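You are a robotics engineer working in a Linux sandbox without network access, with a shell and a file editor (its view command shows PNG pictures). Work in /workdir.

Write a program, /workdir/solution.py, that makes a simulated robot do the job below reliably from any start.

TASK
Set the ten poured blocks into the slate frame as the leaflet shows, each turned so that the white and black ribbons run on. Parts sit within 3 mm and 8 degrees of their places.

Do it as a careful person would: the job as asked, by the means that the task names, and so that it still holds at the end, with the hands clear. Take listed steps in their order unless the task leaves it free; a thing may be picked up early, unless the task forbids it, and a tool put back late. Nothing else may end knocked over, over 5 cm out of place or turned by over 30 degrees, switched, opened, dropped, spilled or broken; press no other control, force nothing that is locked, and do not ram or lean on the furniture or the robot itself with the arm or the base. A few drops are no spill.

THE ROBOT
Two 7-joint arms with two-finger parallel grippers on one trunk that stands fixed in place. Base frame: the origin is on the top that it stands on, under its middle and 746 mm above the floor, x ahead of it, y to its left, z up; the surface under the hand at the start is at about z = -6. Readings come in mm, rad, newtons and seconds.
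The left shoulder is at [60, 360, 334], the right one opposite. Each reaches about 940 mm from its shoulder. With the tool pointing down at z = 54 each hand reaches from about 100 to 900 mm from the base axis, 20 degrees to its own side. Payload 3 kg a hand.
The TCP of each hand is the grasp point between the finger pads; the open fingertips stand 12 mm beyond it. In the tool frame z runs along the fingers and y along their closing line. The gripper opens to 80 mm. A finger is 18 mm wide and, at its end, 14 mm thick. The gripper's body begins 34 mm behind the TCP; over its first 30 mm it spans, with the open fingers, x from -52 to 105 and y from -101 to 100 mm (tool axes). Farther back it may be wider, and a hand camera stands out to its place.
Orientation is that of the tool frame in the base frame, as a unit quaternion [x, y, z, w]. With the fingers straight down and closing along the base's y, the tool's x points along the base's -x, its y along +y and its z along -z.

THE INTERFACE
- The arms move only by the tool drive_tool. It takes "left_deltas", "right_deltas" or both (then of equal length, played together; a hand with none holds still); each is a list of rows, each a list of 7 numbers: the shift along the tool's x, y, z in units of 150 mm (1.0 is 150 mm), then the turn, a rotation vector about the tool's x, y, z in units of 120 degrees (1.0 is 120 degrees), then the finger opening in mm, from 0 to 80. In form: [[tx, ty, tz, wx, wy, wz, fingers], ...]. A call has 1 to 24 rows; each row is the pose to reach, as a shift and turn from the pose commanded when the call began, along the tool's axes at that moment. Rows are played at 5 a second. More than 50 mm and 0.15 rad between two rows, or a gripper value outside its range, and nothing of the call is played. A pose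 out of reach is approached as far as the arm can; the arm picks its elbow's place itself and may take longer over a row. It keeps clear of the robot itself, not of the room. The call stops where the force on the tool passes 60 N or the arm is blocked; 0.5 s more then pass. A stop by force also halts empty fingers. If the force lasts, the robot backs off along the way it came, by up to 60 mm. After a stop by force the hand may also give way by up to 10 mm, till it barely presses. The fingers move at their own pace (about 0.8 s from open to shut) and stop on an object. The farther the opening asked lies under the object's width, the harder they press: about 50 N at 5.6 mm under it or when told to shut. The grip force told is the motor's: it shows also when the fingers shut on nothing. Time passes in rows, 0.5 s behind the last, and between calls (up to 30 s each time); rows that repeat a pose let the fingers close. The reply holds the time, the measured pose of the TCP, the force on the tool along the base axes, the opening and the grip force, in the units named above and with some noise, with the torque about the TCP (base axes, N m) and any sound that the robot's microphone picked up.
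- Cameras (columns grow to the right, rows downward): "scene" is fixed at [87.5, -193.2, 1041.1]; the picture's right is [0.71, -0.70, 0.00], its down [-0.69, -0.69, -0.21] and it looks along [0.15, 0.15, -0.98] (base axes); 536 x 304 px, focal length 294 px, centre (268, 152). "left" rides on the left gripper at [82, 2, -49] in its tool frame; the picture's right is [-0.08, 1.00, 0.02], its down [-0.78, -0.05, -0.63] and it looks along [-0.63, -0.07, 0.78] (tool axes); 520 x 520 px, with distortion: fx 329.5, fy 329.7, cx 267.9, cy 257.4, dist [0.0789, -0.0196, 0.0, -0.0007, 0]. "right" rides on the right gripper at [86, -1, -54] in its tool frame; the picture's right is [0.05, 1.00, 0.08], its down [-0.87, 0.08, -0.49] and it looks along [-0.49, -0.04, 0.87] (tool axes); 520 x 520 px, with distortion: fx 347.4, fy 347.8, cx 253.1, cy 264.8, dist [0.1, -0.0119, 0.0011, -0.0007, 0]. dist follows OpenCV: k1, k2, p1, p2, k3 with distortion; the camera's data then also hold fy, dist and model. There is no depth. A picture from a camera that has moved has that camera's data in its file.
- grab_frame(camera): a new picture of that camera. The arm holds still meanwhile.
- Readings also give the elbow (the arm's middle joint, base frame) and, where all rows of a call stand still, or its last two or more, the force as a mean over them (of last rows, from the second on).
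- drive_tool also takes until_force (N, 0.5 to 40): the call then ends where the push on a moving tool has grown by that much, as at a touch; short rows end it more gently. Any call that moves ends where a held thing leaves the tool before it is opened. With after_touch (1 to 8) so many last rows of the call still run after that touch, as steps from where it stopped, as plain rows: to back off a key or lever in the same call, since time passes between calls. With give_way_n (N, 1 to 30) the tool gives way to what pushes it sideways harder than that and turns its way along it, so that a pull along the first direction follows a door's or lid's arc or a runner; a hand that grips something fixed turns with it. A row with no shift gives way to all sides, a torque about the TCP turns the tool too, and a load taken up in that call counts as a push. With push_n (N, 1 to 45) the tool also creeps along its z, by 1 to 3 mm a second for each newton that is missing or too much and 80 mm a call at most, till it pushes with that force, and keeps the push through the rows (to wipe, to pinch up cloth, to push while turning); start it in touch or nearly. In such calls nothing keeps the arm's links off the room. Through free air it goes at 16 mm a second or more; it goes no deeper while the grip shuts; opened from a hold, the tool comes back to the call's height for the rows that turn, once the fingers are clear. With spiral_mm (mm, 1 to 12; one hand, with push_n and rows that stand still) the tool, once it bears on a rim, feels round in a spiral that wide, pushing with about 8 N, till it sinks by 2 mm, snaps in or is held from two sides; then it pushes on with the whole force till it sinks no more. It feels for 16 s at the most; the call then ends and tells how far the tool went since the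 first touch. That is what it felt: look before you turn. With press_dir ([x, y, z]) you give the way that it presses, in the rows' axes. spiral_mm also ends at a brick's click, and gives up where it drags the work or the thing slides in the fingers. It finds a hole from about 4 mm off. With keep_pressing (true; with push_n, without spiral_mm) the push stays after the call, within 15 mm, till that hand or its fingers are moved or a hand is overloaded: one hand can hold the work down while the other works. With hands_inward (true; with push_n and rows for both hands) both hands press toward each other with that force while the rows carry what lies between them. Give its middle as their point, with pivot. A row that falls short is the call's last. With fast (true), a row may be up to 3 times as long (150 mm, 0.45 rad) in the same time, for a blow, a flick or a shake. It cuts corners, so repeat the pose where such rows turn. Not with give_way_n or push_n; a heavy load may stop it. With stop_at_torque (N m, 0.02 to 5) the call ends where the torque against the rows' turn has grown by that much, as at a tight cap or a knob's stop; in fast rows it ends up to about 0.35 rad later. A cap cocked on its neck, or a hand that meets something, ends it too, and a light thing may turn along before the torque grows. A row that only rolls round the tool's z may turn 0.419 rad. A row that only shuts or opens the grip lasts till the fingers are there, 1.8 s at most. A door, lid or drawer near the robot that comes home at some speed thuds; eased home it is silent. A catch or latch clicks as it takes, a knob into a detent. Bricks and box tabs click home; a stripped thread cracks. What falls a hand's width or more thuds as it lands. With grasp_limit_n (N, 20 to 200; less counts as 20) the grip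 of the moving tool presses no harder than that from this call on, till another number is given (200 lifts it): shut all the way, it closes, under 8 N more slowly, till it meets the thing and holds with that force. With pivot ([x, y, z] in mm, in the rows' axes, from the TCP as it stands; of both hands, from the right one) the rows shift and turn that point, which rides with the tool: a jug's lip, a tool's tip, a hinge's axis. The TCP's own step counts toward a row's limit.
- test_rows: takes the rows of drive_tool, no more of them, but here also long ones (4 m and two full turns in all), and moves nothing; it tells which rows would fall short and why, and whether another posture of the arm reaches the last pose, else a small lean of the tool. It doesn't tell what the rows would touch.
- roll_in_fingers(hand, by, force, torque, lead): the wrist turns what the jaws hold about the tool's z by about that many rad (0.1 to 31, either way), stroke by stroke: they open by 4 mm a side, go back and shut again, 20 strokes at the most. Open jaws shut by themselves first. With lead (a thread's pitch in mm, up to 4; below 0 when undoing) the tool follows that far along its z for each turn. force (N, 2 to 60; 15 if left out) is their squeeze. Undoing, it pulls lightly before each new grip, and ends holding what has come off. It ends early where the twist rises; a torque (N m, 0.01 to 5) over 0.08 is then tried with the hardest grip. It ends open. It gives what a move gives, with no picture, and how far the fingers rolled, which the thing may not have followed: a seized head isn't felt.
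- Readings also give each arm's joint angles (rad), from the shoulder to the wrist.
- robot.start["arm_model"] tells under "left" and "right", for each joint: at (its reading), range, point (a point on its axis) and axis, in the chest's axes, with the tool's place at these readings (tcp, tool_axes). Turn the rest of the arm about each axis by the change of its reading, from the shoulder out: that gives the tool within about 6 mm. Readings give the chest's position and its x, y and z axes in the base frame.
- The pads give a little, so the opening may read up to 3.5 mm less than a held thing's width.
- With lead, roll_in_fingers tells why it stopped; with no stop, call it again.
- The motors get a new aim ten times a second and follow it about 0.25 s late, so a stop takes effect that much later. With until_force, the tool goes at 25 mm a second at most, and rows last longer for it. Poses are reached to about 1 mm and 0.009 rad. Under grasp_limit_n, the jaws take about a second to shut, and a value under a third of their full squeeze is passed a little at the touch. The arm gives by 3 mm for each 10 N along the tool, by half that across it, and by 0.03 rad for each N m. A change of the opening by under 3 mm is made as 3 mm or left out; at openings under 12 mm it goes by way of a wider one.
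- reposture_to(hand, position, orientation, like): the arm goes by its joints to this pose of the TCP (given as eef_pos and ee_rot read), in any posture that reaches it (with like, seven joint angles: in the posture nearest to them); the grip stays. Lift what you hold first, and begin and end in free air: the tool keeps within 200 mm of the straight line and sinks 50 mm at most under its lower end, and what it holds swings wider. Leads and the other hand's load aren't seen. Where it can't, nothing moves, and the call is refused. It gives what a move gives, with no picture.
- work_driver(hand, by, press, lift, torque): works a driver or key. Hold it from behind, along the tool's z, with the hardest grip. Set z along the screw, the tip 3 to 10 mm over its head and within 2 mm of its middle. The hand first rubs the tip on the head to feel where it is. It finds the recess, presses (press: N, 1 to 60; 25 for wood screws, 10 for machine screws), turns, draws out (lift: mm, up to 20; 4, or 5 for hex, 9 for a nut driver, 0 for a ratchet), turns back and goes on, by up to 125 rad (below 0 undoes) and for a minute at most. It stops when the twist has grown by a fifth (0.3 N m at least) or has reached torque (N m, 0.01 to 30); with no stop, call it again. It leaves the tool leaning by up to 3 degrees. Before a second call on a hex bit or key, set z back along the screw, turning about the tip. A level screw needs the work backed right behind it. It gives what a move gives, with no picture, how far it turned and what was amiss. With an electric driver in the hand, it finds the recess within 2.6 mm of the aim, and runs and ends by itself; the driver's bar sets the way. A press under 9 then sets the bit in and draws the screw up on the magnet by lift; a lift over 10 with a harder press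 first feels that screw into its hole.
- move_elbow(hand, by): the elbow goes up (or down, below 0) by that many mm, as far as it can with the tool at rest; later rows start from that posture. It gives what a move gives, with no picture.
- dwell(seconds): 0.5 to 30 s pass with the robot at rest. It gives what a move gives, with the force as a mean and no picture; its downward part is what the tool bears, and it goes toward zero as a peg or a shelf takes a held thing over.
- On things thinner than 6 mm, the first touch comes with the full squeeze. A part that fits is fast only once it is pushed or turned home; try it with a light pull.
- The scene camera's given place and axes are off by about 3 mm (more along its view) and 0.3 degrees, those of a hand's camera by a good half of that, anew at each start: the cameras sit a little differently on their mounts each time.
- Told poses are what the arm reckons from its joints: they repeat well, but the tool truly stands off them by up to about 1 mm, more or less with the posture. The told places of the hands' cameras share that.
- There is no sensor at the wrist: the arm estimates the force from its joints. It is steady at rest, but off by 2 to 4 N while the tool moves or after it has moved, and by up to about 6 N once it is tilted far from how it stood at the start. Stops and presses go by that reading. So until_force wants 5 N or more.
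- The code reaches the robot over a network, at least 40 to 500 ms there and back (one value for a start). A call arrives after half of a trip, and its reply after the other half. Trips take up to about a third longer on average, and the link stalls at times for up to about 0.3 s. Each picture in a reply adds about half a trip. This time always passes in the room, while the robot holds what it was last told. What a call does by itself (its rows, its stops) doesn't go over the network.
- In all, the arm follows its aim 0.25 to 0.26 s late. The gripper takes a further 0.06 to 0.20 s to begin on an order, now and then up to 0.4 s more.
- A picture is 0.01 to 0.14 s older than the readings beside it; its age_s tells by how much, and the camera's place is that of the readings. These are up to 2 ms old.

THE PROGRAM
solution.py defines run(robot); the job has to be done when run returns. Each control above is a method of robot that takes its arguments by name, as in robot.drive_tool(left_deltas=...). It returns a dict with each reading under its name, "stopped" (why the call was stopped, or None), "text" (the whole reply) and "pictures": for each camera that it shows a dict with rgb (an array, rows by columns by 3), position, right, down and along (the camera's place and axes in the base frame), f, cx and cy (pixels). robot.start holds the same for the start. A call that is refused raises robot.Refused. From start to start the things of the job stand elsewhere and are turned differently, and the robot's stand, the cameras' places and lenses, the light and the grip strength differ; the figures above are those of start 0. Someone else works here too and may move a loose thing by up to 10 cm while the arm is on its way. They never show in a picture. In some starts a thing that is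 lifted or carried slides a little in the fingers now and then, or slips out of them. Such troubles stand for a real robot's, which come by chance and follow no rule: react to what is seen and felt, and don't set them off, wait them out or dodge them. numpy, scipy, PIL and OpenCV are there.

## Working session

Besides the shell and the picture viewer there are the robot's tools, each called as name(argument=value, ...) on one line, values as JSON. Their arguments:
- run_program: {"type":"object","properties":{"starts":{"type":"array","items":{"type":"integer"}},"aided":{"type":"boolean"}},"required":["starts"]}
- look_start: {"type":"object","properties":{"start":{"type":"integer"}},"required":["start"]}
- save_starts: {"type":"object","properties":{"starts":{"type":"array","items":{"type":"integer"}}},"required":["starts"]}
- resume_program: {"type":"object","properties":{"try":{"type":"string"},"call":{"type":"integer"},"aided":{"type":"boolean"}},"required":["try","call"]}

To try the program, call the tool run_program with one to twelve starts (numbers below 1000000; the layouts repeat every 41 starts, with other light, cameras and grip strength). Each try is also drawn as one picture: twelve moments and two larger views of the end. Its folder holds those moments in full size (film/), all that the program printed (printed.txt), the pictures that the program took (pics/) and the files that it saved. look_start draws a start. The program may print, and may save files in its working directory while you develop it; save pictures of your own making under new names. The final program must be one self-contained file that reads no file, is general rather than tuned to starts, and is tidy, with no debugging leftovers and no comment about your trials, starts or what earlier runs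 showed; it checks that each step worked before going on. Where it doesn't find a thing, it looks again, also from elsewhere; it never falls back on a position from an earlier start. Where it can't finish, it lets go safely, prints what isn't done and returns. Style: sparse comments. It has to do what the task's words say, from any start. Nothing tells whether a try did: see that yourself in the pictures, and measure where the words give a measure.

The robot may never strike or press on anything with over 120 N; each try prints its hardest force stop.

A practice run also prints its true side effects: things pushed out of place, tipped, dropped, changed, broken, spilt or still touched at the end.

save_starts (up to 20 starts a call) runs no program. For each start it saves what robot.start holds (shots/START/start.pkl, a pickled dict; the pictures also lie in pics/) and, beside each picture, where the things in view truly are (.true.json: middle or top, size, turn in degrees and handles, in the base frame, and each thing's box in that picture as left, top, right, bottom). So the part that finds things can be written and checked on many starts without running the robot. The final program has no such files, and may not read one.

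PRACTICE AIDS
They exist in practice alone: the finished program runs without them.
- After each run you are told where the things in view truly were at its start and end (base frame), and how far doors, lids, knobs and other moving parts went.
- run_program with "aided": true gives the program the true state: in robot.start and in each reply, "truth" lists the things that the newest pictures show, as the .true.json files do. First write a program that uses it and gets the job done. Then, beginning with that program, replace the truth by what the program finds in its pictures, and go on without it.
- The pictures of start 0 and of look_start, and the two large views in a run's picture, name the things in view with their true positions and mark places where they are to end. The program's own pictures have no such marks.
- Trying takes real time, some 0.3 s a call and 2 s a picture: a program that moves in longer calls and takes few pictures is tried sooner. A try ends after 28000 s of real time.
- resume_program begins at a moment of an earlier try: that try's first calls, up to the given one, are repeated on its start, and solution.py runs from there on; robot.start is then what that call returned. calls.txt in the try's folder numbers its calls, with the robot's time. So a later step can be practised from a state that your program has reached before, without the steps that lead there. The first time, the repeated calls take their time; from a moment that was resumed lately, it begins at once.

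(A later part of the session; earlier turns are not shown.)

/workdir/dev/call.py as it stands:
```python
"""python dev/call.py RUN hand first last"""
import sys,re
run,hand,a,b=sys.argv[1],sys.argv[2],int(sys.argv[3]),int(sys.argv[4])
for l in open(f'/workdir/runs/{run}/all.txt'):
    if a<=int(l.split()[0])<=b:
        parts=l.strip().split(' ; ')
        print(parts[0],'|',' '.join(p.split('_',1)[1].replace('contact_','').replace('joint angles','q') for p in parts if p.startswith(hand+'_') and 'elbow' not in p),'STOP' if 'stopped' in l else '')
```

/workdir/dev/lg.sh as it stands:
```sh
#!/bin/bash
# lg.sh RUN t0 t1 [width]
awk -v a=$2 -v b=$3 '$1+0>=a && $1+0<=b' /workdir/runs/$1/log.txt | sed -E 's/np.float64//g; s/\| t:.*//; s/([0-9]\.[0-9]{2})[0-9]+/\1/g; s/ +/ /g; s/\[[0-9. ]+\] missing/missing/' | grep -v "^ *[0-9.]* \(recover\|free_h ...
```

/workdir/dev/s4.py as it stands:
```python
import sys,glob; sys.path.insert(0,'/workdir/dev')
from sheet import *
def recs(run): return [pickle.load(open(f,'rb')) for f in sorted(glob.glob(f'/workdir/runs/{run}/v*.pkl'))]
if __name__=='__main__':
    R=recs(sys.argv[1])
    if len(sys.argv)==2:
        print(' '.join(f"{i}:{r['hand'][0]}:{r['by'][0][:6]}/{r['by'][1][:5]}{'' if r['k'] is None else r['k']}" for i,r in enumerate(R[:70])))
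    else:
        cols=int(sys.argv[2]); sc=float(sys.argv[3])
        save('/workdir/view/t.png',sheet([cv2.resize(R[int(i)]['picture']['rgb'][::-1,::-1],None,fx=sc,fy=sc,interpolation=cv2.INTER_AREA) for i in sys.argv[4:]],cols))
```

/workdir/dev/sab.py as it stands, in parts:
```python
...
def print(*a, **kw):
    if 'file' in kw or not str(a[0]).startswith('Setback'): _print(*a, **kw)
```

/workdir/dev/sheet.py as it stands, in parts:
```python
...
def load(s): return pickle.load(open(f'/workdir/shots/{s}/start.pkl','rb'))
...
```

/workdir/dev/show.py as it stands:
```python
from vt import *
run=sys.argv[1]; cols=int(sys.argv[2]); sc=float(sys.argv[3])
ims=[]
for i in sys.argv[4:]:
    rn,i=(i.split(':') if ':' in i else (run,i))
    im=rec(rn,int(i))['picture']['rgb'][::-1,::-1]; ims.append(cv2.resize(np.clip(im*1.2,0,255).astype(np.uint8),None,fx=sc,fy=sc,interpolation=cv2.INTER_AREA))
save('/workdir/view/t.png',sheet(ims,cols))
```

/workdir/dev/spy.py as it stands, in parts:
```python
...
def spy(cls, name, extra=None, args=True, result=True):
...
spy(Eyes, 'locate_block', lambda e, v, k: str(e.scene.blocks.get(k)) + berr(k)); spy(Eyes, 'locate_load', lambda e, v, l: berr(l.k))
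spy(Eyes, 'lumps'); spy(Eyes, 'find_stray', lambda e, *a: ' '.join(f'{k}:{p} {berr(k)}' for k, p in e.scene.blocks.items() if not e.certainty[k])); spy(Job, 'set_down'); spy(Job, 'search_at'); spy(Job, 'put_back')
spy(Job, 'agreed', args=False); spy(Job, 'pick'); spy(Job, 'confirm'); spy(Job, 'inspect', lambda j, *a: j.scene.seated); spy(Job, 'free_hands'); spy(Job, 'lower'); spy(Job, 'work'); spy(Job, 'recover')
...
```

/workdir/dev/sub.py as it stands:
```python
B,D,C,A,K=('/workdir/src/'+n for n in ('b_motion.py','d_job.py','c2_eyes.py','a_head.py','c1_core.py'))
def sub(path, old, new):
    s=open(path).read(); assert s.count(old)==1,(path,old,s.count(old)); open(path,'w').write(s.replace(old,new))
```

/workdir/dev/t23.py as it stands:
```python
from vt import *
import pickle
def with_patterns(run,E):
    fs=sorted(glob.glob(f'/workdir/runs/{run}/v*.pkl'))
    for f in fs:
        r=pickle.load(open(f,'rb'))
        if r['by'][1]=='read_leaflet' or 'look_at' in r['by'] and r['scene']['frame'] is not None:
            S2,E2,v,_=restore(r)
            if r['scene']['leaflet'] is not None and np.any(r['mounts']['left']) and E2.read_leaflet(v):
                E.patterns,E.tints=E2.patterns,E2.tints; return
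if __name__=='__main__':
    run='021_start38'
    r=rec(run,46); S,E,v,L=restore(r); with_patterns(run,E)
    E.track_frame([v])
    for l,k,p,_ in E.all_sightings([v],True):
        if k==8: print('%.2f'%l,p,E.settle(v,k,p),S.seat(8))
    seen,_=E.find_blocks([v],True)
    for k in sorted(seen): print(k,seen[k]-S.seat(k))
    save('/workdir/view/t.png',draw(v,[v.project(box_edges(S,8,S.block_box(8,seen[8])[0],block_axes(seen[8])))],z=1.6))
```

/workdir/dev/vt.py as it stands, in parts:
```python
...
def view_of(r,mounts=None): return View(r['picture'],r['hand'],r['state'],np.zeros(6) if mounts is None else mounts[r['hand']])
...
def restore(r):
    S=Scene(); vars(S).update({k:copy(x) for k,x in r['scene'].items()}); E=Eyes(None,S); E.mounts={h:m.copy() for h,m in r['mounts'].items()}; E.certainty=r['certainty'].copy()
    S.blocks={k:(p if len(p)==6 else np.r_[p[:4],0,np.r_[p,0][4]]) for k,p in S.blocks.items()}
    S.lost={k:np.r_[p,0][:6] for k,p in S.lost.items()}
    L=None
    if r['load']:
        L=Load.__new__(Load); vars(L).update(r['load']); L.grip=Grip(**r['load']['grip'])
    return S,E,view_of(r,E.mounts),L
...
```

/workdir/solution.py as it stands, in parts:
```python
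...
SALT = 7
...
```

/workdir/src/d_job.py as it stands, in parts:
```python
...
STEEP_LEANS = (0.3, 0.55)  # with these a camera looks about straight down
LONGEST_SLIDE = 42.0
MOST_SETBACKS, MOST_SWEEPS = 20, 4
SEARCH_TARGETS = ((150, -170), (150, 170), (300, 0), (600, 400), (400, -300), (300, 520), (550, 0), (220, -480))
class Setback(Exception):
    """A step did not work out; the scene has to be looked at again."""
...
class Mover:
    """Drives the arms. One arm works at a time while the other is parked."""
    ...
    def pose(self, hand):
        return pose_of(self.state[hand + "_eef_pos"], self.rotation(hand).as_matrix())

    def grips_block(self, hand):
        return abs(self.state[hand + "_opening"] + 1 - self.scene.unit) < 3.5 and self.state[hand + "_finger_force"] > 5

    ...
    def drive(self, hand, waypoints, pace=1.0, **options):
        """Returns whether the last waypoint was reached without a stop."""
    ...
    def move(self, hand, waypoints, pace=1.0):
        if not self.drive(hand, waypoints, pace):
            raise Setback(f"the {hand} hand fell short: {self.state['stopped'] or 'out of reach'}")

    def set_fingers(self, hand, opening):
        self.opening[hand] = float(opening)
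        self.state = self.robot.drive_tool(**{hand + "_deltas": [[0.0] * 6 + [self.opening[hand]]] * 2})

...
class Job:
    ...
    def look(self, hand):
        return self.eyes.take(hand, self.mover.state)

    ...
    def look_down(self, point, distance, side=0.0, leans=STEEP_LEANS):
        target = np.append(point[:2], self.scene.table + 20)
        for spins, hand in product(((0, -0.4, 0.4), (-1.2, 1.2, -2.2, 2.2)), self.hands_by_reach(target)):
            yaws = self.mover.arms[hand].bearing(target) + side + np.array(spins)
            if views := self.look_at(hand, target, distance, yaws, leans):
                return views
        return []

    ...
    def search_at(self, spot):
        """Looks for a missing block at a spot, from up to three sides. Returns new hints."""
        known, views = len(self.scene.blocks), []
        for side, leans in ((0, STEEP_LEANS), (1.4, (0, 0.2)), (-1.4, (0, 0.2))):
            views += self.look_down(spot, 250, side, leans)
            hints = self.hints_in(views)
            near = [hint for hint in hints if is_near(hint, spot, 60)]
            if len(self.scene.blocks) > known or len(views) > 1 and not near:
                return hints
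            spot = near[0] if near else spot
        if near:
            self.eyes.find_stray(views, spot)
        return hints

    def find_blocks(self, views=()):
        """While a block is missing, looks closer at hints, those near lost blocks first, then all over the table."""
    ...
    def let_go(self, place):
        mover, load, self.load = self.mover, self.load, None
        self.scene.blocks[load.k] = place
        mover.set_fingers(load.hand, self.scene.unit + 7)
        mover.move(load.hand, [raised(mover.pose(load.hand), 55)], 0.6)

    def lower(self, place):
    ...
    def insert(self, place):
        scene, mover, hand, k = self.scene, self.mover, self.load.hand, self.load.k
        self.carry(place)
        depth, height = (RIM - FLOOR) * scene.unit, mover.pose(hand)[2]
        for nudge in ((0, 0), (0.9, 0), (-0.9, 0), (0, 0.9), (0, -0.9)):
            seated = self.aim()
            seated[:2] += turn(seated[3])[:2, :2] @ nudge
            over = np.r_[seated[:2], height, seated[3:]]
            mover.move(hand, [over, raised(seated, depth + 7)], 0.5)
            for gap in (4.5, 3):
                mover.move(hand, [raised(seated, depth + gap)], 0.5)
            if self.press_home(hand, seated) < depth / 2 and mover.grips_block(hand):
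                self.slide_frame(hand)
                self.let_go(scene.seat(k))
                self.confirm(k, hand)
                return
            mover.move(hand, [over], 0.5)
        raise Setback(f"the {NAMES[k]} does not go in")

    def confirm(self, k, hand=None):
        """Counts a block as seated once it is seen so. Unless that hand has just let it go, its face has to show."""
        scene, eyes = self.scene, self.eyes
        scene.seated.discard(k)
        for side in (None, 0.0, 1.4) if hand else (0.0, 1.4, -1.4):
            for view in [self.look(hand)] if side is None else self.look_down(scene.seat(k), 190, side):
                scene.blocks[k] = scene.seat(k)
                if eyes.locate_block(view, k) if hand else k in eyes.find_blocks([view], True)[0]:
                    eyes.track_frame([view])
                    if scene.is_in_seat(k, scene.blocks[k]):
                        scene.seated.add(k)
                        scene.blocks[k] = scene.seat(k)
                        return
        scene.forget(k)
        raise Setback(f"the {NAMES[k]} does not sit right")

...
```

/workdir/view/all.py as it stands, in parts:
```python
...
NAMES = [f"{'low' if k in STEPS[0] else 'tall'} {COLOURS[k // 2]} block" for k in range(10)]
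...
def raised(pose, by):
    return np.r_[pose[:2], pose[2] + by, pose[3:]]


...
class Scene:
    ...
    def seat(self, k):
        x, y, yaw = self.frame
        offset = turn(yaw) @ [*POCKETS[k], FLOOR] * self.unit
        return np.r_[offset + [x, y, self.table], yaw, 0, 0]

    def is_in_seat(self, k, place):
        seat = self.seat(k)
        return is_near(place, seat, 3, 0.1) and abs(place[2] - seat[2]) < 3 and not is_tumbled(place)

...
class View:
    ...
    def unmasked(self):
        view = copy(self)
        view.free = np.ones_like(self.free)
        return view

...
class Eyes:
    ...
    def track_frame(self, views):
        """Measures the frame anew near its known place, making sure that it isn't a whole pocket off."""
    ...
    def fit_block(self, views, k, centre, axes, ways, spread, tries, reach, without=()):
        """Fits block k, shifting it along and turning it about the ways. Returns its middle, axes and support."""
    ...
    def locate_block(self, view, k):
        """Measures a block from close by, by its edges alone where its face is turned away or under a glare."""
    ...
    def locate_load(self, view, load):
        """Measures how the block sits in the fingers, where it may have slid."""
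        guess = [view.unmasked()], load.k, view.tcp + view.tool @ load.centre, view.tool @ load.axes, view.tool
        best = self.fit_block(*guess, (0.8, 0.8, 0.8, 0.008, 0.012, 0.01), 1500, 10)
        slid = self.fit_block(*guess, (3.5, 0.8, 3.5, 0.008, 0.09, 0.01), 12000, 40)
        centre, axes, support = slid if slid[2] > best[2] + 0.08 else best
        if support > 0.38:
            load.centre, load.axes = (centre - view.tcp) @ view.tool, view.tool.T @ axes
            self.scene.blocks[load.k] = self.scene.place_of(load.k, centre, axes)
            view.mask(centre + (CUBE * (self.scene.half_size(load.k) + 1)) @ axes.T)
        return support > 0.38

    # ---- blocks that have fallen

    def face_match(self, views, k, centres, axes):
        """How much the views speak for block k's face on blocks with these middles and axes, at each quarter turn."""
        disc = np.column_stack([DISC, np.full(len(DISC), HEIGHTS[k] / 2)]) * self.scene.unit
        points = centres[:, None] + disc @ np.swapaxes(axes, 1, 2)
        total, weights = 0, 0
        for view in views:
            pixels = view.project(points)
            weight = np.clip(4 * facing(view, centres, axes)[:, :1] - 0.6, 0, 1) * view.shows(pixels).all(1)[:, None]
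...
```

```bash
cd /workdir/dev; python - <<'E'
from sub import *
sub(C,'''    # ---- blocks that have fallen
''','''    def clings(self, view, load):
        """Whether a block that was let go still shows at one of the open fingers."""
        shifts = np.array(list(product((-3, 0, 3), np.linspace(-6, 6, 7), (-3, 0, 3))))
        centres = view.tcp + (load.centre + shifts) @ view.tool.T
        axes = np.tile(view.tool @ load.axes, (len(shifts), 1, 1))
        return self.face_match([view.unmasked()], load.k, centres, axes)[:, 0].max()

    # ---- blocks that have fallen
''')
E
cat > t31.py <<'E'
from vt import *
from t23 import with_patterns
import pickle
from multiprocessing import Pool
def one(run):
    cv2.setNumThreads(1)
    out=[];pat=None;last=None
    for f in sorted(glob.glob(f'/workdir/runs/{run}/v*.pkl')):
        r=pickle.load(open(f,'rb'))
        if r['load']: last=r
        elif last is not None:
            if 'confirm' in r['by']:
                S,E,v,L=restore(last)
                if pat is None: with_patterns(run,E); pat=E.patterns,E.tints
                E.patterns,E.tints=pat
                E.locate_load(v,L); held=E.clings(v,L)
                out.append((run,f[-7:-4],L.k,held,E.clings(view_of(r,E.mounts),L)))
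            last=None
    return out
if __name__=='__main__':
    runs=[os.path.basename(d) for a in sys.argv[1:] for d in sorted(glob.glob(f'/workdir/runs/{a}*')) if os.path.isdir(d)]
    with Pool(2) as P: R=[x for out in P.imap(one,runs) for x in out]
    print(len(R),'held',np.percentile([x[3] for x in R],[0,1,5,50]),'released',np.percentile([x[4] for x in R],[50,95,99,100]))
    for x in sorted(R,key=lambda x:-x[4])[:6]: print(x)
    for x in sorted(R,key=lambda x:x[3])[:6]: print(x)
E
OMP_NUM_THREADS=1 python t31.py 026 027 028 032 033
```

```text
266 held [-0.36 -0.16  0.07  0.36] released [-0.2   0.04  0.17  0.31]
('033_start7', '086', 0, np.float64(0.24998554587364197), np.float64(0.30916938185691833))
('028_start46', '034', 0, np.float64(0.3012627065181732), np.float64(0.2500363290309906))
('027_start28', '027', 0, np.float64(0.3462827503681183), np.float64(0.20469704270362854))
('028_start51', '030', 0, np.float64(0.2480214536190033), np.float64(0.14628204703330994))
('032_start17', '041', 4, np.float64(0.489875465631485), np.float64(0.09817826747894287))
('032_start62', '071', 0, np.float64(0.4188084304332733), np.float64(0.09757211804389954))
('027_start28', '024', 3, np.float64(-0.36317864060401917), np.float64(-0.296531081199646))
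('026_start22', '021', 4, np.float64(-0.18675164878368378), np.float64(0.06183186173439026))
('027_start30', '030', 3, np.float64(-0.17723591560660668), np.float64(-0.24300557574259124))
('026_start22', '043', 1, np.float64(-0.15585634112358093), np.float64(-0.2273094207048416))
('027_start28', '043', 1, np.float64(-0.10548916459083557), np.float64(-0.2237190306186676))
('027_start30', '024', 7, np.float64(-0.07761862874031067), np.float64(-0.19152270257472992))
```

```bash
cd /workdir/dev; python - <<'E'
from sub import *
sub(C,'''        shifts = np.array(list(product((-3, 0, 3), np.linspace(-6, 6, 7), (-3, 0, 3))))
        centres = view.tcp + (load.centre + shifts) @ view.tool.T
        axes = np.tile(view.tool @ load.axes, (len(shifts), 1, 1))
        return self.face_match([view.unmasked()], load.k, centres, axes)[:, 0].max()
''','''        guess = [view.unmasked()], load.k, view.tcp + view.tool @ load.centre, view.tool @ load.axes, view.tool
        centre, axes, support = self.fit_block(*guess, (0.8, 3, 0.8, 0.02, 0.012, 0.02), 5000, 25)
        return support, self.face_match(guess[0], load.k, centre[None], axes[None])[0, 0]
''')
E
python - <<'E'
import re
s=open('t31.py').read()
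s=s[:s.index("    print(len(R)")]+'''    for j in (0,1): print(len(R),'held',np.percentile([x[3][j] for x in R],[0,1,5,50]),'released',np.percentile([x[4][j] for x in R],[50,95,99,100]))
    for x in sorted(R,key=lambda x:-x[4][0])[:8]: print(x[:3],np.array(x[3:]).ravel())
    for x in sorted(R,key=lambda x:x[3][0])[:6]: print(x[:3],np.array(x[3:]).ravel())
'''
open('t31.py','w').write(s)
E
OMP_NUM_THREADS=1 python t31.py 026 027 028 032 033
```

```text
266 held [0.53 0.53 0.57 0.65] released [0.22 0.38 0.45 0.76]
266 held [-0.54 -0.28  0.01  0.36] released [-0.43 -0.12  0.01  0.32]
('033_start7', '086', 0) [0.72 0.25 0.76 0.32]
('026_start23', '016', 8) [ 0.73  0.47  0.54 -0.33]
('028_start39', '021', 4) [ 0.53  0.46  0.45 -0.47]
('028_start39', '024', 3) [ 0.68  0.47  0.45 -0.54]
('026_start19', '021', 4) [ 0.62  0.42  0.44 -0.52]
('026_start22', '015', 8) [ 0.61  0.32  0.43 -0.59]
('027_start29', '020', 4) [ 0.62  0.15  0.43 -0.44]
('027_start35', '021', 4) [ 0.61  0.5   0.43 -0.48]
('028_start39', '021', 4) [ 0.53  0.46  0.45 -0.47]
('033_start7', '120', 6) [ 0.53  0.09  0.23 -0.68]
('026_start21', '023', 4) [ 0.53  0.44  0.26 -0.4 ]
('027_start27', '036', 6) [ 0.53  0.16  0.33 -0.57]
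('026_start22', '033', 6) [ 0.54  0.17  0.24 -0.25]
('032_start60', '051', 4) [ 0.54  0.23  0.22 -0.64]
```

```bash
cd /workdir/dev; python - <<'E'
from sub import *
sub(C,'''        return support, self.face_match(guess[0], load.k, centre[None], axes[None])[0, 0]
''','''        return support + 0.5 * self.face_match(guess[0], load.k, centre[None], axes[None])[0, 0] > 0.5
''')
sub(D,'''        mover, load, self.load = self.mover, self.load, None
        self.scene.blocks[load.k] = place
        mover.set_fingers(load.hand, self.scene.unit + 7)
        mover.move(load.hand, [raised(mover.pose(load.hand), 55)], 0.6)
''','''        """Frees the load and returns a picture from above it. A block that comes along is taken down again."""
        mover, load, self.load = self.mover, self.load, None
        hand, down = load.hand, mover.pose(load.hand)
        self.scene.blocks[load.k] = place
        for spare in (7, 14, 20):
            mover.set_fingers(hand, self.scene.unit + spare)
            mover.move(hand, [raised(down, 55)], 0.6)
            view = self.look(hand)
            if not self.eyes.clings(view, load):
                return view
            mover.set_fingers(hand, 0)
            if not mover.grips_block(hand):
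                return view
            mover.drive(hand, [down], 0.06, until_force=6)
        self.load = load
        raise Setback(f"the {NAMES[load.k]} clings to a finger")
''')
sub(D,'''                self.let_go(scene.seat(k))
                self.confirm(k, hand)
                return
''','''                return self.confirm(k, self.let_go(scene.seat(k)))
''')
sub(D,'''    def confirm(self, k, hand=None):
        """Counts a block as seated once it is seen so. Unless that hand has just let it go, its face has to show."""
        scene, eyes = self.scene, self.eyes
        scene.seated.discard(k)
        for side in (None, 0.0, 1.4) if hand else (0.0, 1.4, -1.4):
            for view in [self.look(hand)] if side is None else self.look_down(scene.seat(k), 190, side):
                scene.blocks[k] = scene.seat(k)
                if eyes.locate_block(view, k) if hand else k in eyes.find_blocks([view], True)[0]:
                    eyes.track_frame([view])
                    if scene.is_in_seat(k, scene.blocks[k]):
                        scene.seated.add(k)
                        scene.blocks[k] = scene.seat(k)
                        return
''','''    def confirm(self, k, *close_views):
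        """Counts a block as seated once it is seen so. From farther off, its edges alone are no proof."""
        scene, eyes = self.scene, self.eyes
        scene.seated.discard(k)
        farther = (view for side in (0, 1.4, -1.4) for view in self.look_down(scene.seat(k), 190, side))
        for view in chain(close_views, farther):
            scene.blocks[k] = scene.seat(k)
            if eyes.locate_block(view, k) if view in close_views else k in eyes.find_blocks([view], True)[0]:
                eyes.track_frame([view])
                if scene.is_in_seat(k, scene.blocks[k]):
                    scene.seated.add(k)
                    scene.blocks[k] = scene.seat(k)
                    return
''')
E
cd ..; sed -n '/def can_let_go/,/^$/p' src/d_job.py; grep -n "opening\[" src/d_job.py
```

```text
    def can_let_go(self, k, grip, place):
        pose = raised(grip.pose(self.scene, k, place), 2 if place[2] > self.scene.table else -3)
        return self.planner.hand_gap(pose, self.scene.unit + 6, k) > 0

58:        return {hand + "_deltas": np.column_stack([shifts, turns, np.full(len(poses), self.opening[hand])]).tolist()}
93:        self.opening[hand] = float(opening)
94:        self.state = self.robot.drive_tool(**{hand + "_deltas": [[0.0] * 6 + [self.opening[hand]]] * 2})
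180:        self.mover.opening[hand] = 80.0
415:        mover.opening[hand] = option.opening
```

```bash
cd /workdir/dev; python - <<'E'
from sub import *
sub(D,'''LONGEST_SLIDE = 42.0
''','''THREE_SIDES = ((0, STEEP_LEANS), (1.4, (0, 0.2)), (-1.4, (0, 0.2)))
LONGEST_SLIDE = 42.0
''')
sub(D,'''        for side, leans in ((0, STEEP_LEANS), (1.4, (0, 0.2)), (-1.4, (0, 0.2))):
            views += self.look_down(spot, 250, side, leans)''','''        for side in THREE_SIDES:
            views += self.look_down(spot, 250, *side)''')
sub(D,'''for side in (0, 1.4, -1.4) for view in self.look_down(scene.seat(k), 190, side))''','''for side in THREE_SIDES for view in self.look_down(scene.seat(k), 190, *side))''')
s=open('spy.py').read()
s=s.replace("spy(Eyes, 'lumps');","spy(Eyes, 'clings'); spy(Eyes, 'lumps');")
open('spy.py','w').write(s)
E
cat build.sh; cat > sab3.py <<'E'


# ---- dev only: practises the clinging block by not opening the fingers the first time
_set_fingers = Mover.set_fingers
SAB = dict(n=0)
def set_fingers(self, hand, opening):
    if sys._getframe(1).f_code.co_name == 'let_go':
        spare = round(opening - self.scene.unit)
        SAB['n'] += spare == 7
        if spare == 7 and SAB['n'] % 2 == SALT % 2 or spare == 14 and SAB['n'] % 4 == SALT % 4: opening = 0
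    return _set_fingers(self, hand, opening)
Mover.set_fingers = set_fingers
E
```

```text
#!/bin/bash
cd /workdir; cat src/a_head.py src/b_motion.py src/c1_core.py src/c2_eyes.py src/d_job.py > solution.py
[ "$1" = final ] || cat dev/spy.py >> solution.py
[[ "$1" = sab* ]] && { echo "SALT = ${2:-0}"; cat dev/$1.py; } >> solution.py
python -c "import ast;ast.parse(open('/workdir/solution.py').read())" && (python -m pyflakes solution.py 2>/dev/null; wc -l solution.py)
```

```bash
cd /workdir; dev/build.sh sab3 1
```

```text
2042 solution.py
```

run_program(starts=[7,34], aided=true)

```text
start 7: the program ran to its end; ended at 785 s after 489 calls; force stops 0; side effects: none; picture: runs/034_start7/film.png
truly, at the start (base frame, mm): slate frame middle [416.0, 218.0, 9.0], turned -133.0 degrees; low purple block middle [578.0, 342.0, 8.0], turned -2.0 degrees; tall purple block middle [547.0, 181.0, 16.0], turned 57.0 degrees; tall blue block middle [181.0, -44.0, 16.0], turned 65.0 degrees; low blue block middle [680.0, 309.0, 8.0], turned -2.0 degrees; low green block middle [93.0, 229.0, 8.0], turned -2.0 degrees; tall green block middle [182.0, 115.0, 16.0], turned -78.0 degrees; tall yellow block middle [465.0, 64.0, 16.0], turned -121.0 degrees; low yellow block middle [229.0, 294.0, 8.0], turned 0.0 degrees; low red block middle [414.0, 460.0, 8.0], turned -78.0 degrees; tall red block middle [309.0, 63.0, 16.0], turned -76.0 degrees; leaflet middle [628.0, -25.0, 143.0], turned -135.0 degrees
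truly, at the end (base frame, mm): slate frame middle [416.0, 218.0, 9.0], turned -133.0 degrees; low purple block middle [511.0, 271.0, 19.0], turned -133.0 degrees; tall purple block middle [474.0, 306.0, 26.0], turned -133.0 degrees; tall blue block middle [475.0, 233.0, 26.0], turned -132.0 degrees; low blue block middle [437.0, 269.0, 19.0], turned -133.0 degrees; low green block middle [440.0, 195.0, 19.0], turned -133.0 degrees; tall green block middle [402.0, 231.0, 26.0], turned -134.0 degrees; tall yellow block middle [405.0, 158.0, 26.0], turned -133.0 degrees; low yellow block middle [367.0, 193.0, 19.0], turned -133.0 degrees; low red block middle [370.0, 120.0, 19.0], turned -133.0 degrees; tall red block middle [331.0, 156.0, 26.0], turned -133.0 degrees
Setback: the low green block was not caught
Setback: the tall green block does not sit right
All ten blocks sit in the frame as the leaflet shows.
t 785 cpu 57 pics 97

start 34: the program ran to its end; ended at 917 s after 520 calls; force stops 0; side effects: none; picture: runs/034_start34/film.png
truly, at the start (base frame, mm): slate frame middle [278.0, 330.0, 5.0], turned -178.0 degrees; low purple block middle [481.0, 110.0, 4.0], turned 54.0 degrees; tall purple block middle [419.0, 497.0, 12.0], turned 157.0 degrees; tall blue block middle [454.0, 600.0, 12.0], turned -175.0 degrees; low blue block middle [255.0, 472.0, 4.0], turned 24.0 degrees; low green block middle [263.0, 590.0, 4.0], turned 113.0 degrees; tall green block middle [168.0, -115.0, 12.0], turned 11.0 degrees; tall yellow block middle [104.0, 102.0, 12.0], turned -84.0 degrees; low yellow block middle [400.0, 61.0, 4.0], turned 177.0 degrees; low red block middle [151.0, 555.0, 4.0], turned 39.0 degrees; tall red block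 middle [365.0, 183.0, 12.0], turned -136.0 degrees; leaflet middle [632.0, 343.0, 118.0], turned -88.0 degrees
truly, at the end (base frame, mm): slate frame middle [316.0, 325.0, 5.0], turned -178.0 degrees; low purple block middle [425.0, 296.0, 15.0], turned -177.0 degrees; tall purple block middle [423.0, 350.0, 23.0], turned -178.0 degrees; tall blue block middle [372.0, 294.0, 23.0], turned -178.0 degrees; low blue block middle [369.0, 348.0, 15.0], turned -177.0 degrees; low green block middle [318.0, 292.0, 15.0], turned -178.0 degrees; tall green block middle [315.0, 346.0, 23.0], turned -178.0 degrees; tall yellow block middle [264.0, 290.0, 23.0], turned -178.0 degrees; low yellow block middle [262.0, 343.0, 15.0], turned -178.0 degrees; low red block middle [209.0, 287.0, 15.0], turned -178.0 degrees; tall red block middle [208.0, 341.0, 23.0], turned -178.0 degrees
Setback: the left hand fell short: stopped in row 1 (left hand): the held thing left the tool; the commanded pose is now the measured one
Setback: the left hand fell short: stopped in row 5 (left hand): the arm was blocked (arm near the robot's body); the commanded pose is now the measured one
Setback: the right hand fell short: stopped in row 13 (right hand): the held thing left the tool; the commanded pose is now the measured one
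Setback: the right hand fell short: stopped in row 9 (right hand): the held thing left the tool; the commanded pose is now the measured one
Setback: the right hand fell short: stopped in row 10 (right hand): the held thing left the tool; the commanded pose is now the measured one
Setback: the right hand fell short: stopped in row 3 (right hand): the held thing left the tool; the commanded pose is now the measured one
All ten blocks sit in the frame as the leaflet shows.
t 917 cpu 77 pics 105
```

```bash
cd /workdir; for s in 7 34; do grep "!!\|clings.*True\|force\|STOP" runs/034_start$s/log.txt | sed -E 's/\| t:.*//; s/ +/ /g' | cut -c1-190; echo; done
```

```text
 80.0 clings [v14 L(8 [-0.16 -0.48 12.5 ] [ 0.15 -0.34 -0.07])] -> True S[0.70 0.70] 
 86.4 force left let_go insert stopped in row 21 (left hand): the force on the tool changed by as much as was asked; the commanded pose now lies on the row's line, as far along as the tool g
 88.8 clings [v15 L(8 [-0.16 -0.48 12.5 ] [ 0.15 -0.34 -0.07])] -> True S[0.59 0.59] 
 157.6 clings [v22 L(4 [-1.87 -0.54 18.02] [ 0.01 0.16 -0.16])] -> True S[0.56 0.56] 
 184.5 !! pick the low green block was not caught 
 254.6 clings [v33 L(3 [-1.01 -0.13 12.87] [-0.3 -0.11 -0.21])] -> True S[0.65 0.63] 
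 261.2 force left let_go insert stopped in row 21 (left hand): the force on the tool changed by as much as was asked; the commanded pose now lies on the row's line, as far along as the tool 
 263.4 clings [v34 L(3 [-1.01 -0.13 12.87] [-0.3 -0.11 -0.21])] -> True S[0.65 0.65] 
 270.0 force left let_go insert stopped in row 21 (left hand): the force on the tool changed by as much as was asked; the commanded pose now lies on the row's line, as far along as the tool 
 351.9 clings [v43 L(9 [-0.03 -0.09 15.99] [ 0.56 -0.82 0.55])] -> True S[0.60 0.60] 
 415.9 clings [v51 L(5 [-0.29 0.09 15.59] [-0.23 1.03 0.06])] -> True S[0.62 0.61] 
 439.4 !! confirm the tall green block does not sit right 
 475.3 STOP 308 drive_tool drive<drive<move<go None ['heard: thud']
 626.6 clings [v79 L(5 [ 8.97 -0.18 13.21] [ 0.12 -88.92 0.14])] -> True S[0.64 0.64] 
 715.6 clings [v89 L(2 [-3.49 0.24 18.69] [ 0.19 -0.16 -0.03])] -> True S[0.58 0.58] 
 724.1 clings [v90 L(2 [-3.49 0.24 18.69] [ 0.19 -0.16 -0.03])] -> True S[0.58 0.58] 
 730.5 force right let_go insert stopped in row 21 (right hand): the force on the tool changed by as much as was asked; the commanded pose now lies on the row's line, as far along as the too

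 80.4 clings [v11 L(7 [ 0.76 0.84 11.25] [-0.22 0.29 0.18])] -> True S[0.64 0.65] 
 89.8 clings [v12 L(7 [ 0.76 0.84 11.25] [-0.22 0.29 0.18])] -> True S[0.55 0.56] 
 119.7 STOP 71 drive_tool drive<drive<move<carry stopped in row 1 (left hand): the held thing left the tool; the commanded pose is now the measured one []
 120.8 force left move carry stopped in row 1 (left hand): the held thing left the tool; the commanded pose is now the measured one [153.7 558.2 81.4 0.69 0.85] [1.7, -1.3, -1.9] [-0.24 0.2 
 120.8 !! set_down the left hand fell short: stopped in row 1 (left hand): the held thing left the tool; the commanded pose is now the measured one 
 214.6 clings [v25 L(8 [ 2.66 -0.45 14.89] [-0.21 0.5 -0.02])] -> True S[0.68 0.69] 
 243.3 STOP 140 drive_tool drive<drive<move<carry stopped in row 5 (left hand): the arm was blocked (arm near the robot's body); the commanded pose is now the measured one []
 245.7 force left move carry stopped in row 5 (left hand): the arm was blocked (arm near the robot's body); the commanded pose is now the measured one [267.7 568.2 75.3 -1.54 0.16] [1.3, 1.0
 245.7 !! work the left hand fell short: stopped in row 5 (left hand): the arm was blocked (arm near the robot's body); the commanded pose is now the measured one 
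 306.1 clings [v36 L(4 [ 0.7 0.19 12.94] [ 0.12 -0.28 -0.58])] -> True S[0.62 0.62] 
 315.5 clings [v37 L(4 [ 0.7 0.19 12.94] [ 0.12 -0.28 -0.58])] -> True S[0.59 0.59] 
 322.6 force right let_go insert stopped in row 21 (right hand): the force on the tool changed by as much as was asked; the commanded pose now lies on the row's line, as far along as the too
 387.3 clings [v44 L(3 [ 0.12 0.35 12.84] [0.28 0.13 0.29])] -> True S[0.66 0.66] 
 422.8 STOP 242 drive_tool drive<drive<move<carry stopped in row 13 (right hand): the held thing left the tool; the commanded pose is now the measured one []
 426.3 force right move carry stopped in row 13 (right hand): the held thing left the tool; the commanded pose is now the measured one [443.8 235.2 74.5 2.46 -0. ] [-1.0, -2.5, 0.3] [ 0.46 0
 426.3 !! work the right hand fell short: stopped in row 13 (right hand): the held thing left the tool; the commanded pose is now the measured one 
 531.5 clings [v59 L(9 [ 3.59 0.35 18.38] [0.58 0.69 0.09])] -> True S[0.53 0.53] 
 540.9 clings [v60 L(9 [ 3.59 0.35 18.38] [0.58 0.69 0.09])] -> True S[0.53 0.54] 
 571.3 STOP 326 drive_tool drive<drive<move<carry stopped in row 9 (right hand): the held thing left the tool; the commanded pose is now the measured one []
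 574.1 force right move carry stopped in row 9 (right hand): the held thing left the tool; the commanded pose is now the measured one [155.1 59.6 86.9 0.83 0.3 ] [-1.5, -1.5, 3.3] [ 0.4 0.4 
 574.1 !! work the right hand fell short: stopped in row 9 (right hand): the held thing left the tool; the commanded pose is now the measured one 
 659.3 STOP 375 drive_tool drive<drive<move<carry stopped in row 10 (right hand): the held thing left the tool; the commanded pose is now the measured one []
 662.4 force right move carry stopped in row 10 (right hand): the held thing left the tool; the commanded pose is now the measured one [227.9 75.4 86.2 2.99 0.3 ] [-2.0, -3.7, -0.3] [ 0.29 0
 662.4 !! work the right hand fell short: stopped in row 10 (right hand): the held thing left the tool; the commanded pose is now the measured one 
 714.2 STOP 405 drive_tool drive<drive<move<carry stopped in row 3 (right hand): the held thing left the tool; the commanded pose is now the measured one []
 715.8 force right move carry stopped in row 3 (right hand): the held thing left the tool; the commanded pose is now the measured one [239.7 86.2 83.5 0.18 -0. ] [-2.2, -2.9, 1.1] [-1.02 -0.
 715.8 !! work the right hand fell short: stopped in row 3 (right hand): the held thing left the tool; the commanded pose is now the measured one 
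 795.4 clings [v92 L(5 [ 0.82 0.6 19.08] [ 0.21 -0.47 -0.33])] -> True S[0.54 0.54] 
 875.2 clings [v99 L(1 [ 0.55 1.19 16.11] [-0.62 -0.42 -0.11])] -> True S[0.59 0.60] 
 884.5 clings [v100 L(1 [ 0.55 1.19 16.11] [-0.62 -0.42 -0.11])] -> True S[0.59 0.59] 
```

```bash
cd /workdir; dev/lg.sh 034_start7 150 186 170 | head; dev/lg.sh 034_start7 410 430 170 | head; cd dev; python show.py 034_start7 4 0.6 22 23 51 52
```

```text
 150.3 locate_load [v21 L(4 [-1.87 -0.54 18.02] [ 0.01 0.16 -0.16])] -> True S[0.57 0.57 0.57 0.57] err[ 1.29 -0.14 -1.5 -0.05] tilt0
 157.6 clings [v22 L(4 [-1.87 -0.54 18.02] [ 0.01 0.16 -0.16])] -> True S[0.56 0.56] 
 166.5 clings [v23 L(4 [-1.87 -0.54 18.02] [ 0.01 0.16 -0.16])] -> False S[0.23 0.22] 
 166.5 lower [[280. -60. 0.67 8.67 0. 0. ]] -> None 
 166.5 set_down [[280. -60. 0.67 8.67 0. 0. ]] -> None 
 166.5 find_blocks [[]] -> S[] missing []
 169.5 agreed -> T(34 left [3, 0, 0, False] 58 False) 
 176.4 find_blocks [[v24] False] -> S[0.69 0.68] missing []
 176.4 locate_block [v24 4] -> True S[0.69 0.68] [279.65 -60.26 -0.11 2.38 0. 0. ]err[ 1.65 0.74 0.54 -0.42] tilt0
 184.5 !! pick the low green block was not caught 
 413.5 press_home [right [401.69 230.77 42.29 0.82 -0.02]] -> 1.51 [-0.19 0.23 1.51 -0. -0. ][0.1, -2.2, 1.3]
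 415.9 clings [v51 L(5 [-0.29 0.09 15.59] [-0.23 1.03 0.06])] -> True S[0.62 0.61] 
 424.7 clings [v52 L(5 [-0.29 0.09 15.59] [-0.23 1.03 0.06])] -> False S[0.63 0.61] 
 424.7 find_blocks [[v52] True] -> S[0.47 0.47 0.62 0.63 0.69 0.70 0.70 0.70] missing []
 424.7 locate_block [v52 5] -> False S[0.62 0.63 0.69 0.70 0.70 0.70 0.26 0.28] [402.01 231.24 10.82 3.96 0. 0. ]err[ 1.01 0.24 -54.29 -0.31] tilt1
```

View /workdir/view/t.png

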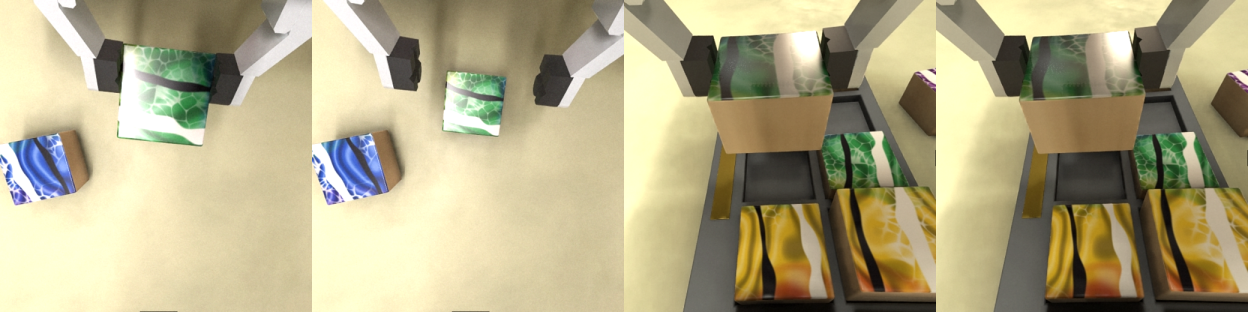

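```bash
cd /workdir/dev; python - <<'E'
from sub import *
sub(C,'''support + 0.5 * self.face_match(guess[0], load.k, centre[None], axes[None])[0, 0] > 0.5
''','''support + 0.3 * self.face_match(guess[0], load.k, centre[None], axes[None])[0, 0] > 0.35
''')
sub(C,'''"""Whether a block that was let go still shows at one of the open fingers."""''','''"""Whether a block that was let go seems to hang on one of the open fingers."""''')
E
cd ..; grep -n "t: 1[78][0-9]\." runs/034_start7/all.txt | cut -d' ' -f1 | tr '\n' ' '; python dev/call.py 034_start7 left 108 120 | cut -c1-330
```

```text
68:109 69:111 70:112 71:113 72:114 73:115 74:116 75:117 109 drive_tool drive<drive<move<pick t: 176.4 | eef_pos: [280.2, -57.9, 74.9] ee_rot: [-0.394, 0.919, 0.003, 0.003] force: [-1.1, 0.5, -1.1] moment: [0.01, -0.07, -0.08] opening: 58.2 finger_force: 0.0 q: [-0.873, -0.681, 2.073, 2.393, 1.052, 0.682, 1.183] 
111 drive_tool drive<drive<move<pick t: 178.1 | eef_pos: [278.9, -60.3, 39.1] ee_rot: [-0.397, 0.918, -0.002, 0.001] force: [-1.4, 0.0, -0.4] moment: [0.05, -0.11, 0.01] opening: 58.2 finger_force: 0.1 q: [-0.962, -0.749, 2.192, 2.356, 1.169, 0.642, 1.119] 
112 drive_tool drive<drive<pick t: 179.8 | eef_pos: [279.7, -61.3, 21.9] ee_rot: [-0.397, 0.918, 0.0, -0.004] force: [-0.9, -0.3, 0.5] moment: [-0.04, -0.11, 0.12] opening: 58.2 finger_force: 0.0 q: [-1.005, -0.785, 2.241, 2.33, 1.218, 0.639, 1.086] 
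113 drive_tool set_fingers<set_fingers<pick t: 181.5 | eef_pos: [279.6, -61.3, 21.9] ee_rot: [-0.394, 0.919, -0.001, -0.004] force: [-1.0, -0.5, 0.1] mean force: [-1.02, -0.43, 0.13] moment: [0.03, -0.11, 0.1] opening: 0.0 finger_force: 44.3 q: [-1.005, -0.785, 2.241, 2.33, 1.218, 0.639, 1.079] 
114 drive_tool set_fingers<set_fingers<pick t: 183.2 | eef_pos: [279.6, -61.3, 21.9] ee_rot: [-0.394, 0.919, -0.001, -0.004] force: [-1.0, -0.5, 0.1] mean force: [-1.02, -0.44, 0.07] moment: [0.03, -0.1, 0.1] opening: 58.0 finger_force: 0.0 q: [-1.007, -0.785, 2.241, 2.33, 1.218, 0.639, 1.079] 
115 drive_tool drive<drive<pick t: 184.5 | eef_pos: [279.3, -60.0, 75.9] ee_rot: [-0.394, 0.919, 0.001, 0.001] force: [-0.9, 0.0, -1.4] moment: [-0.01, -0.12, -0.14] opening: 58.0 finger_force: 0.1 q: [-0.866, -0.688, 2.066, 2.389, 1.063, 0.688, 1.18] 
116 reposture_to swing<park<park_both<overview t: 187.1 | eef_pos: [318.2, -21.3, 375.7] ee_rot: [-0.043, 0.999, 0.011, -0.03] force: [-0.8, -0.5, -1.4] moment: [-0.01, -0.17, -0.25] opening: 58.0 finger_force: 0.0 q: [-0.264, -0.59, 1.037, 2.204, 0.536, 1.367, 0.621] 
117 reposture_to swing<park<park_both<overview t: 189.7 | eef_pos: [342.1, 257.4, 522.1] ee_rot: [0.137, 0.966, 0.044, -0.212] force: [-0.7, -0.5, -0.7] moment: [0.02, -0.06, -0.13] opening: 58.0 finger_force: 0.2 q: [0.337, -0.48, 0.009, 2.019, 0.003, 2.04, 0.061] 
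```

```bash
cd /workdir; dev/lg.sh 034_start7 184 215 190 | grep -v lumps | head -12
```

```text
 184.5 !! pick the low green block was not caught 
 189.7 track_frame [[v25 v26]] -> True S[0.81 0.81 0.61 0.40 0.62 0.42] [416.86 218.1 226.75 -0.07 44.21] err[ 0.86 0.1 -0.26]
 189.7 find_blocks [[v25 v26] True] -> S[0.66 0.69 0.81 0.82 0.77 0.75 0.76 0.74] missing []
 194.8 track_frame [[v27]] -> True S[0.92 0.92 0.70 0.37 0.69 0.41] [417.1 218.14 226.78 -0.03 44.21] err[ 1.1 0.14 -0.24]
 194.8 find_blocks [[v27] True] -> S[0.87 0.88 0.71 0.71 0.56 0.54 0.88 0.88] missing []
 198.3 inspect [[[v25 v26]]] -> None {8, 7}
 198.3 find_blocks [[v25 v26]] -> S[0.66 0.69 0.81 0.82 0.77 0.76 0.76 0.77] missing []
 198.3 find_blocks [[]] -> S[] missing []
 198.3 agreed -> T(71 left [2, 0.3, 0, False] 58 False) 
 203.7 find_blocks [[v28] False] -> S[0.57 0.57] missing []
 203.7 locate_block [v28 4] -> True S[0.57 0.57] [ 349.71 -102.88 -0.32 2.38 0. 0. ]err[ 1.71 -0.88 0.32 -0.42] tilt0
 210.8 pick [4 T(71 left [2, 0.3, 0, False] 58 False)] -> True 
```

```bash
cd /workdir; dev/build.sh; cat dev/rep.py
```

```text
2029 solution.py
"""summary of runs: python dev/rep.py 015"""
import sys,glob,re
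for d in sorted(sum([glob.glob(f'/workdir/runs/{a}*') for a in sys.argv[1:]],[])):
    try: L=open(d+'/log.txt').read().split('\n')
    except Exception as e: print(d,e); continue
    ph=[float(l.split('-> ')[1].split()[0]) for l in L if l[7:17]=='press_home']
    first=[l for l in L if ' agreed ' in l]
    print('==',d.split('/')[-1],'first',first[0].split()[0] if first else None,'press',' '.join('%.1f'%p for p in ph[:24]),'relays',sum(l[7:12]=='lower' for l in L))
    n=0
    for l in L:
        if " miss " in l[:14] or "track_frame" in l or "the held thing left" in l and "!!" not in l: continue
        n+= "!!" in l or bool(re.search(r" (force|STOP) ",l[:14]))
        if n>25: break
        if '!!' in l: print('  ',l.split('|')[0][:150])
        elif re.search(r' (miss|force|STOP) ',l[:14]) or ('-> False' in l and ' find_blocks' not in l): print('  ',l[:210])
```

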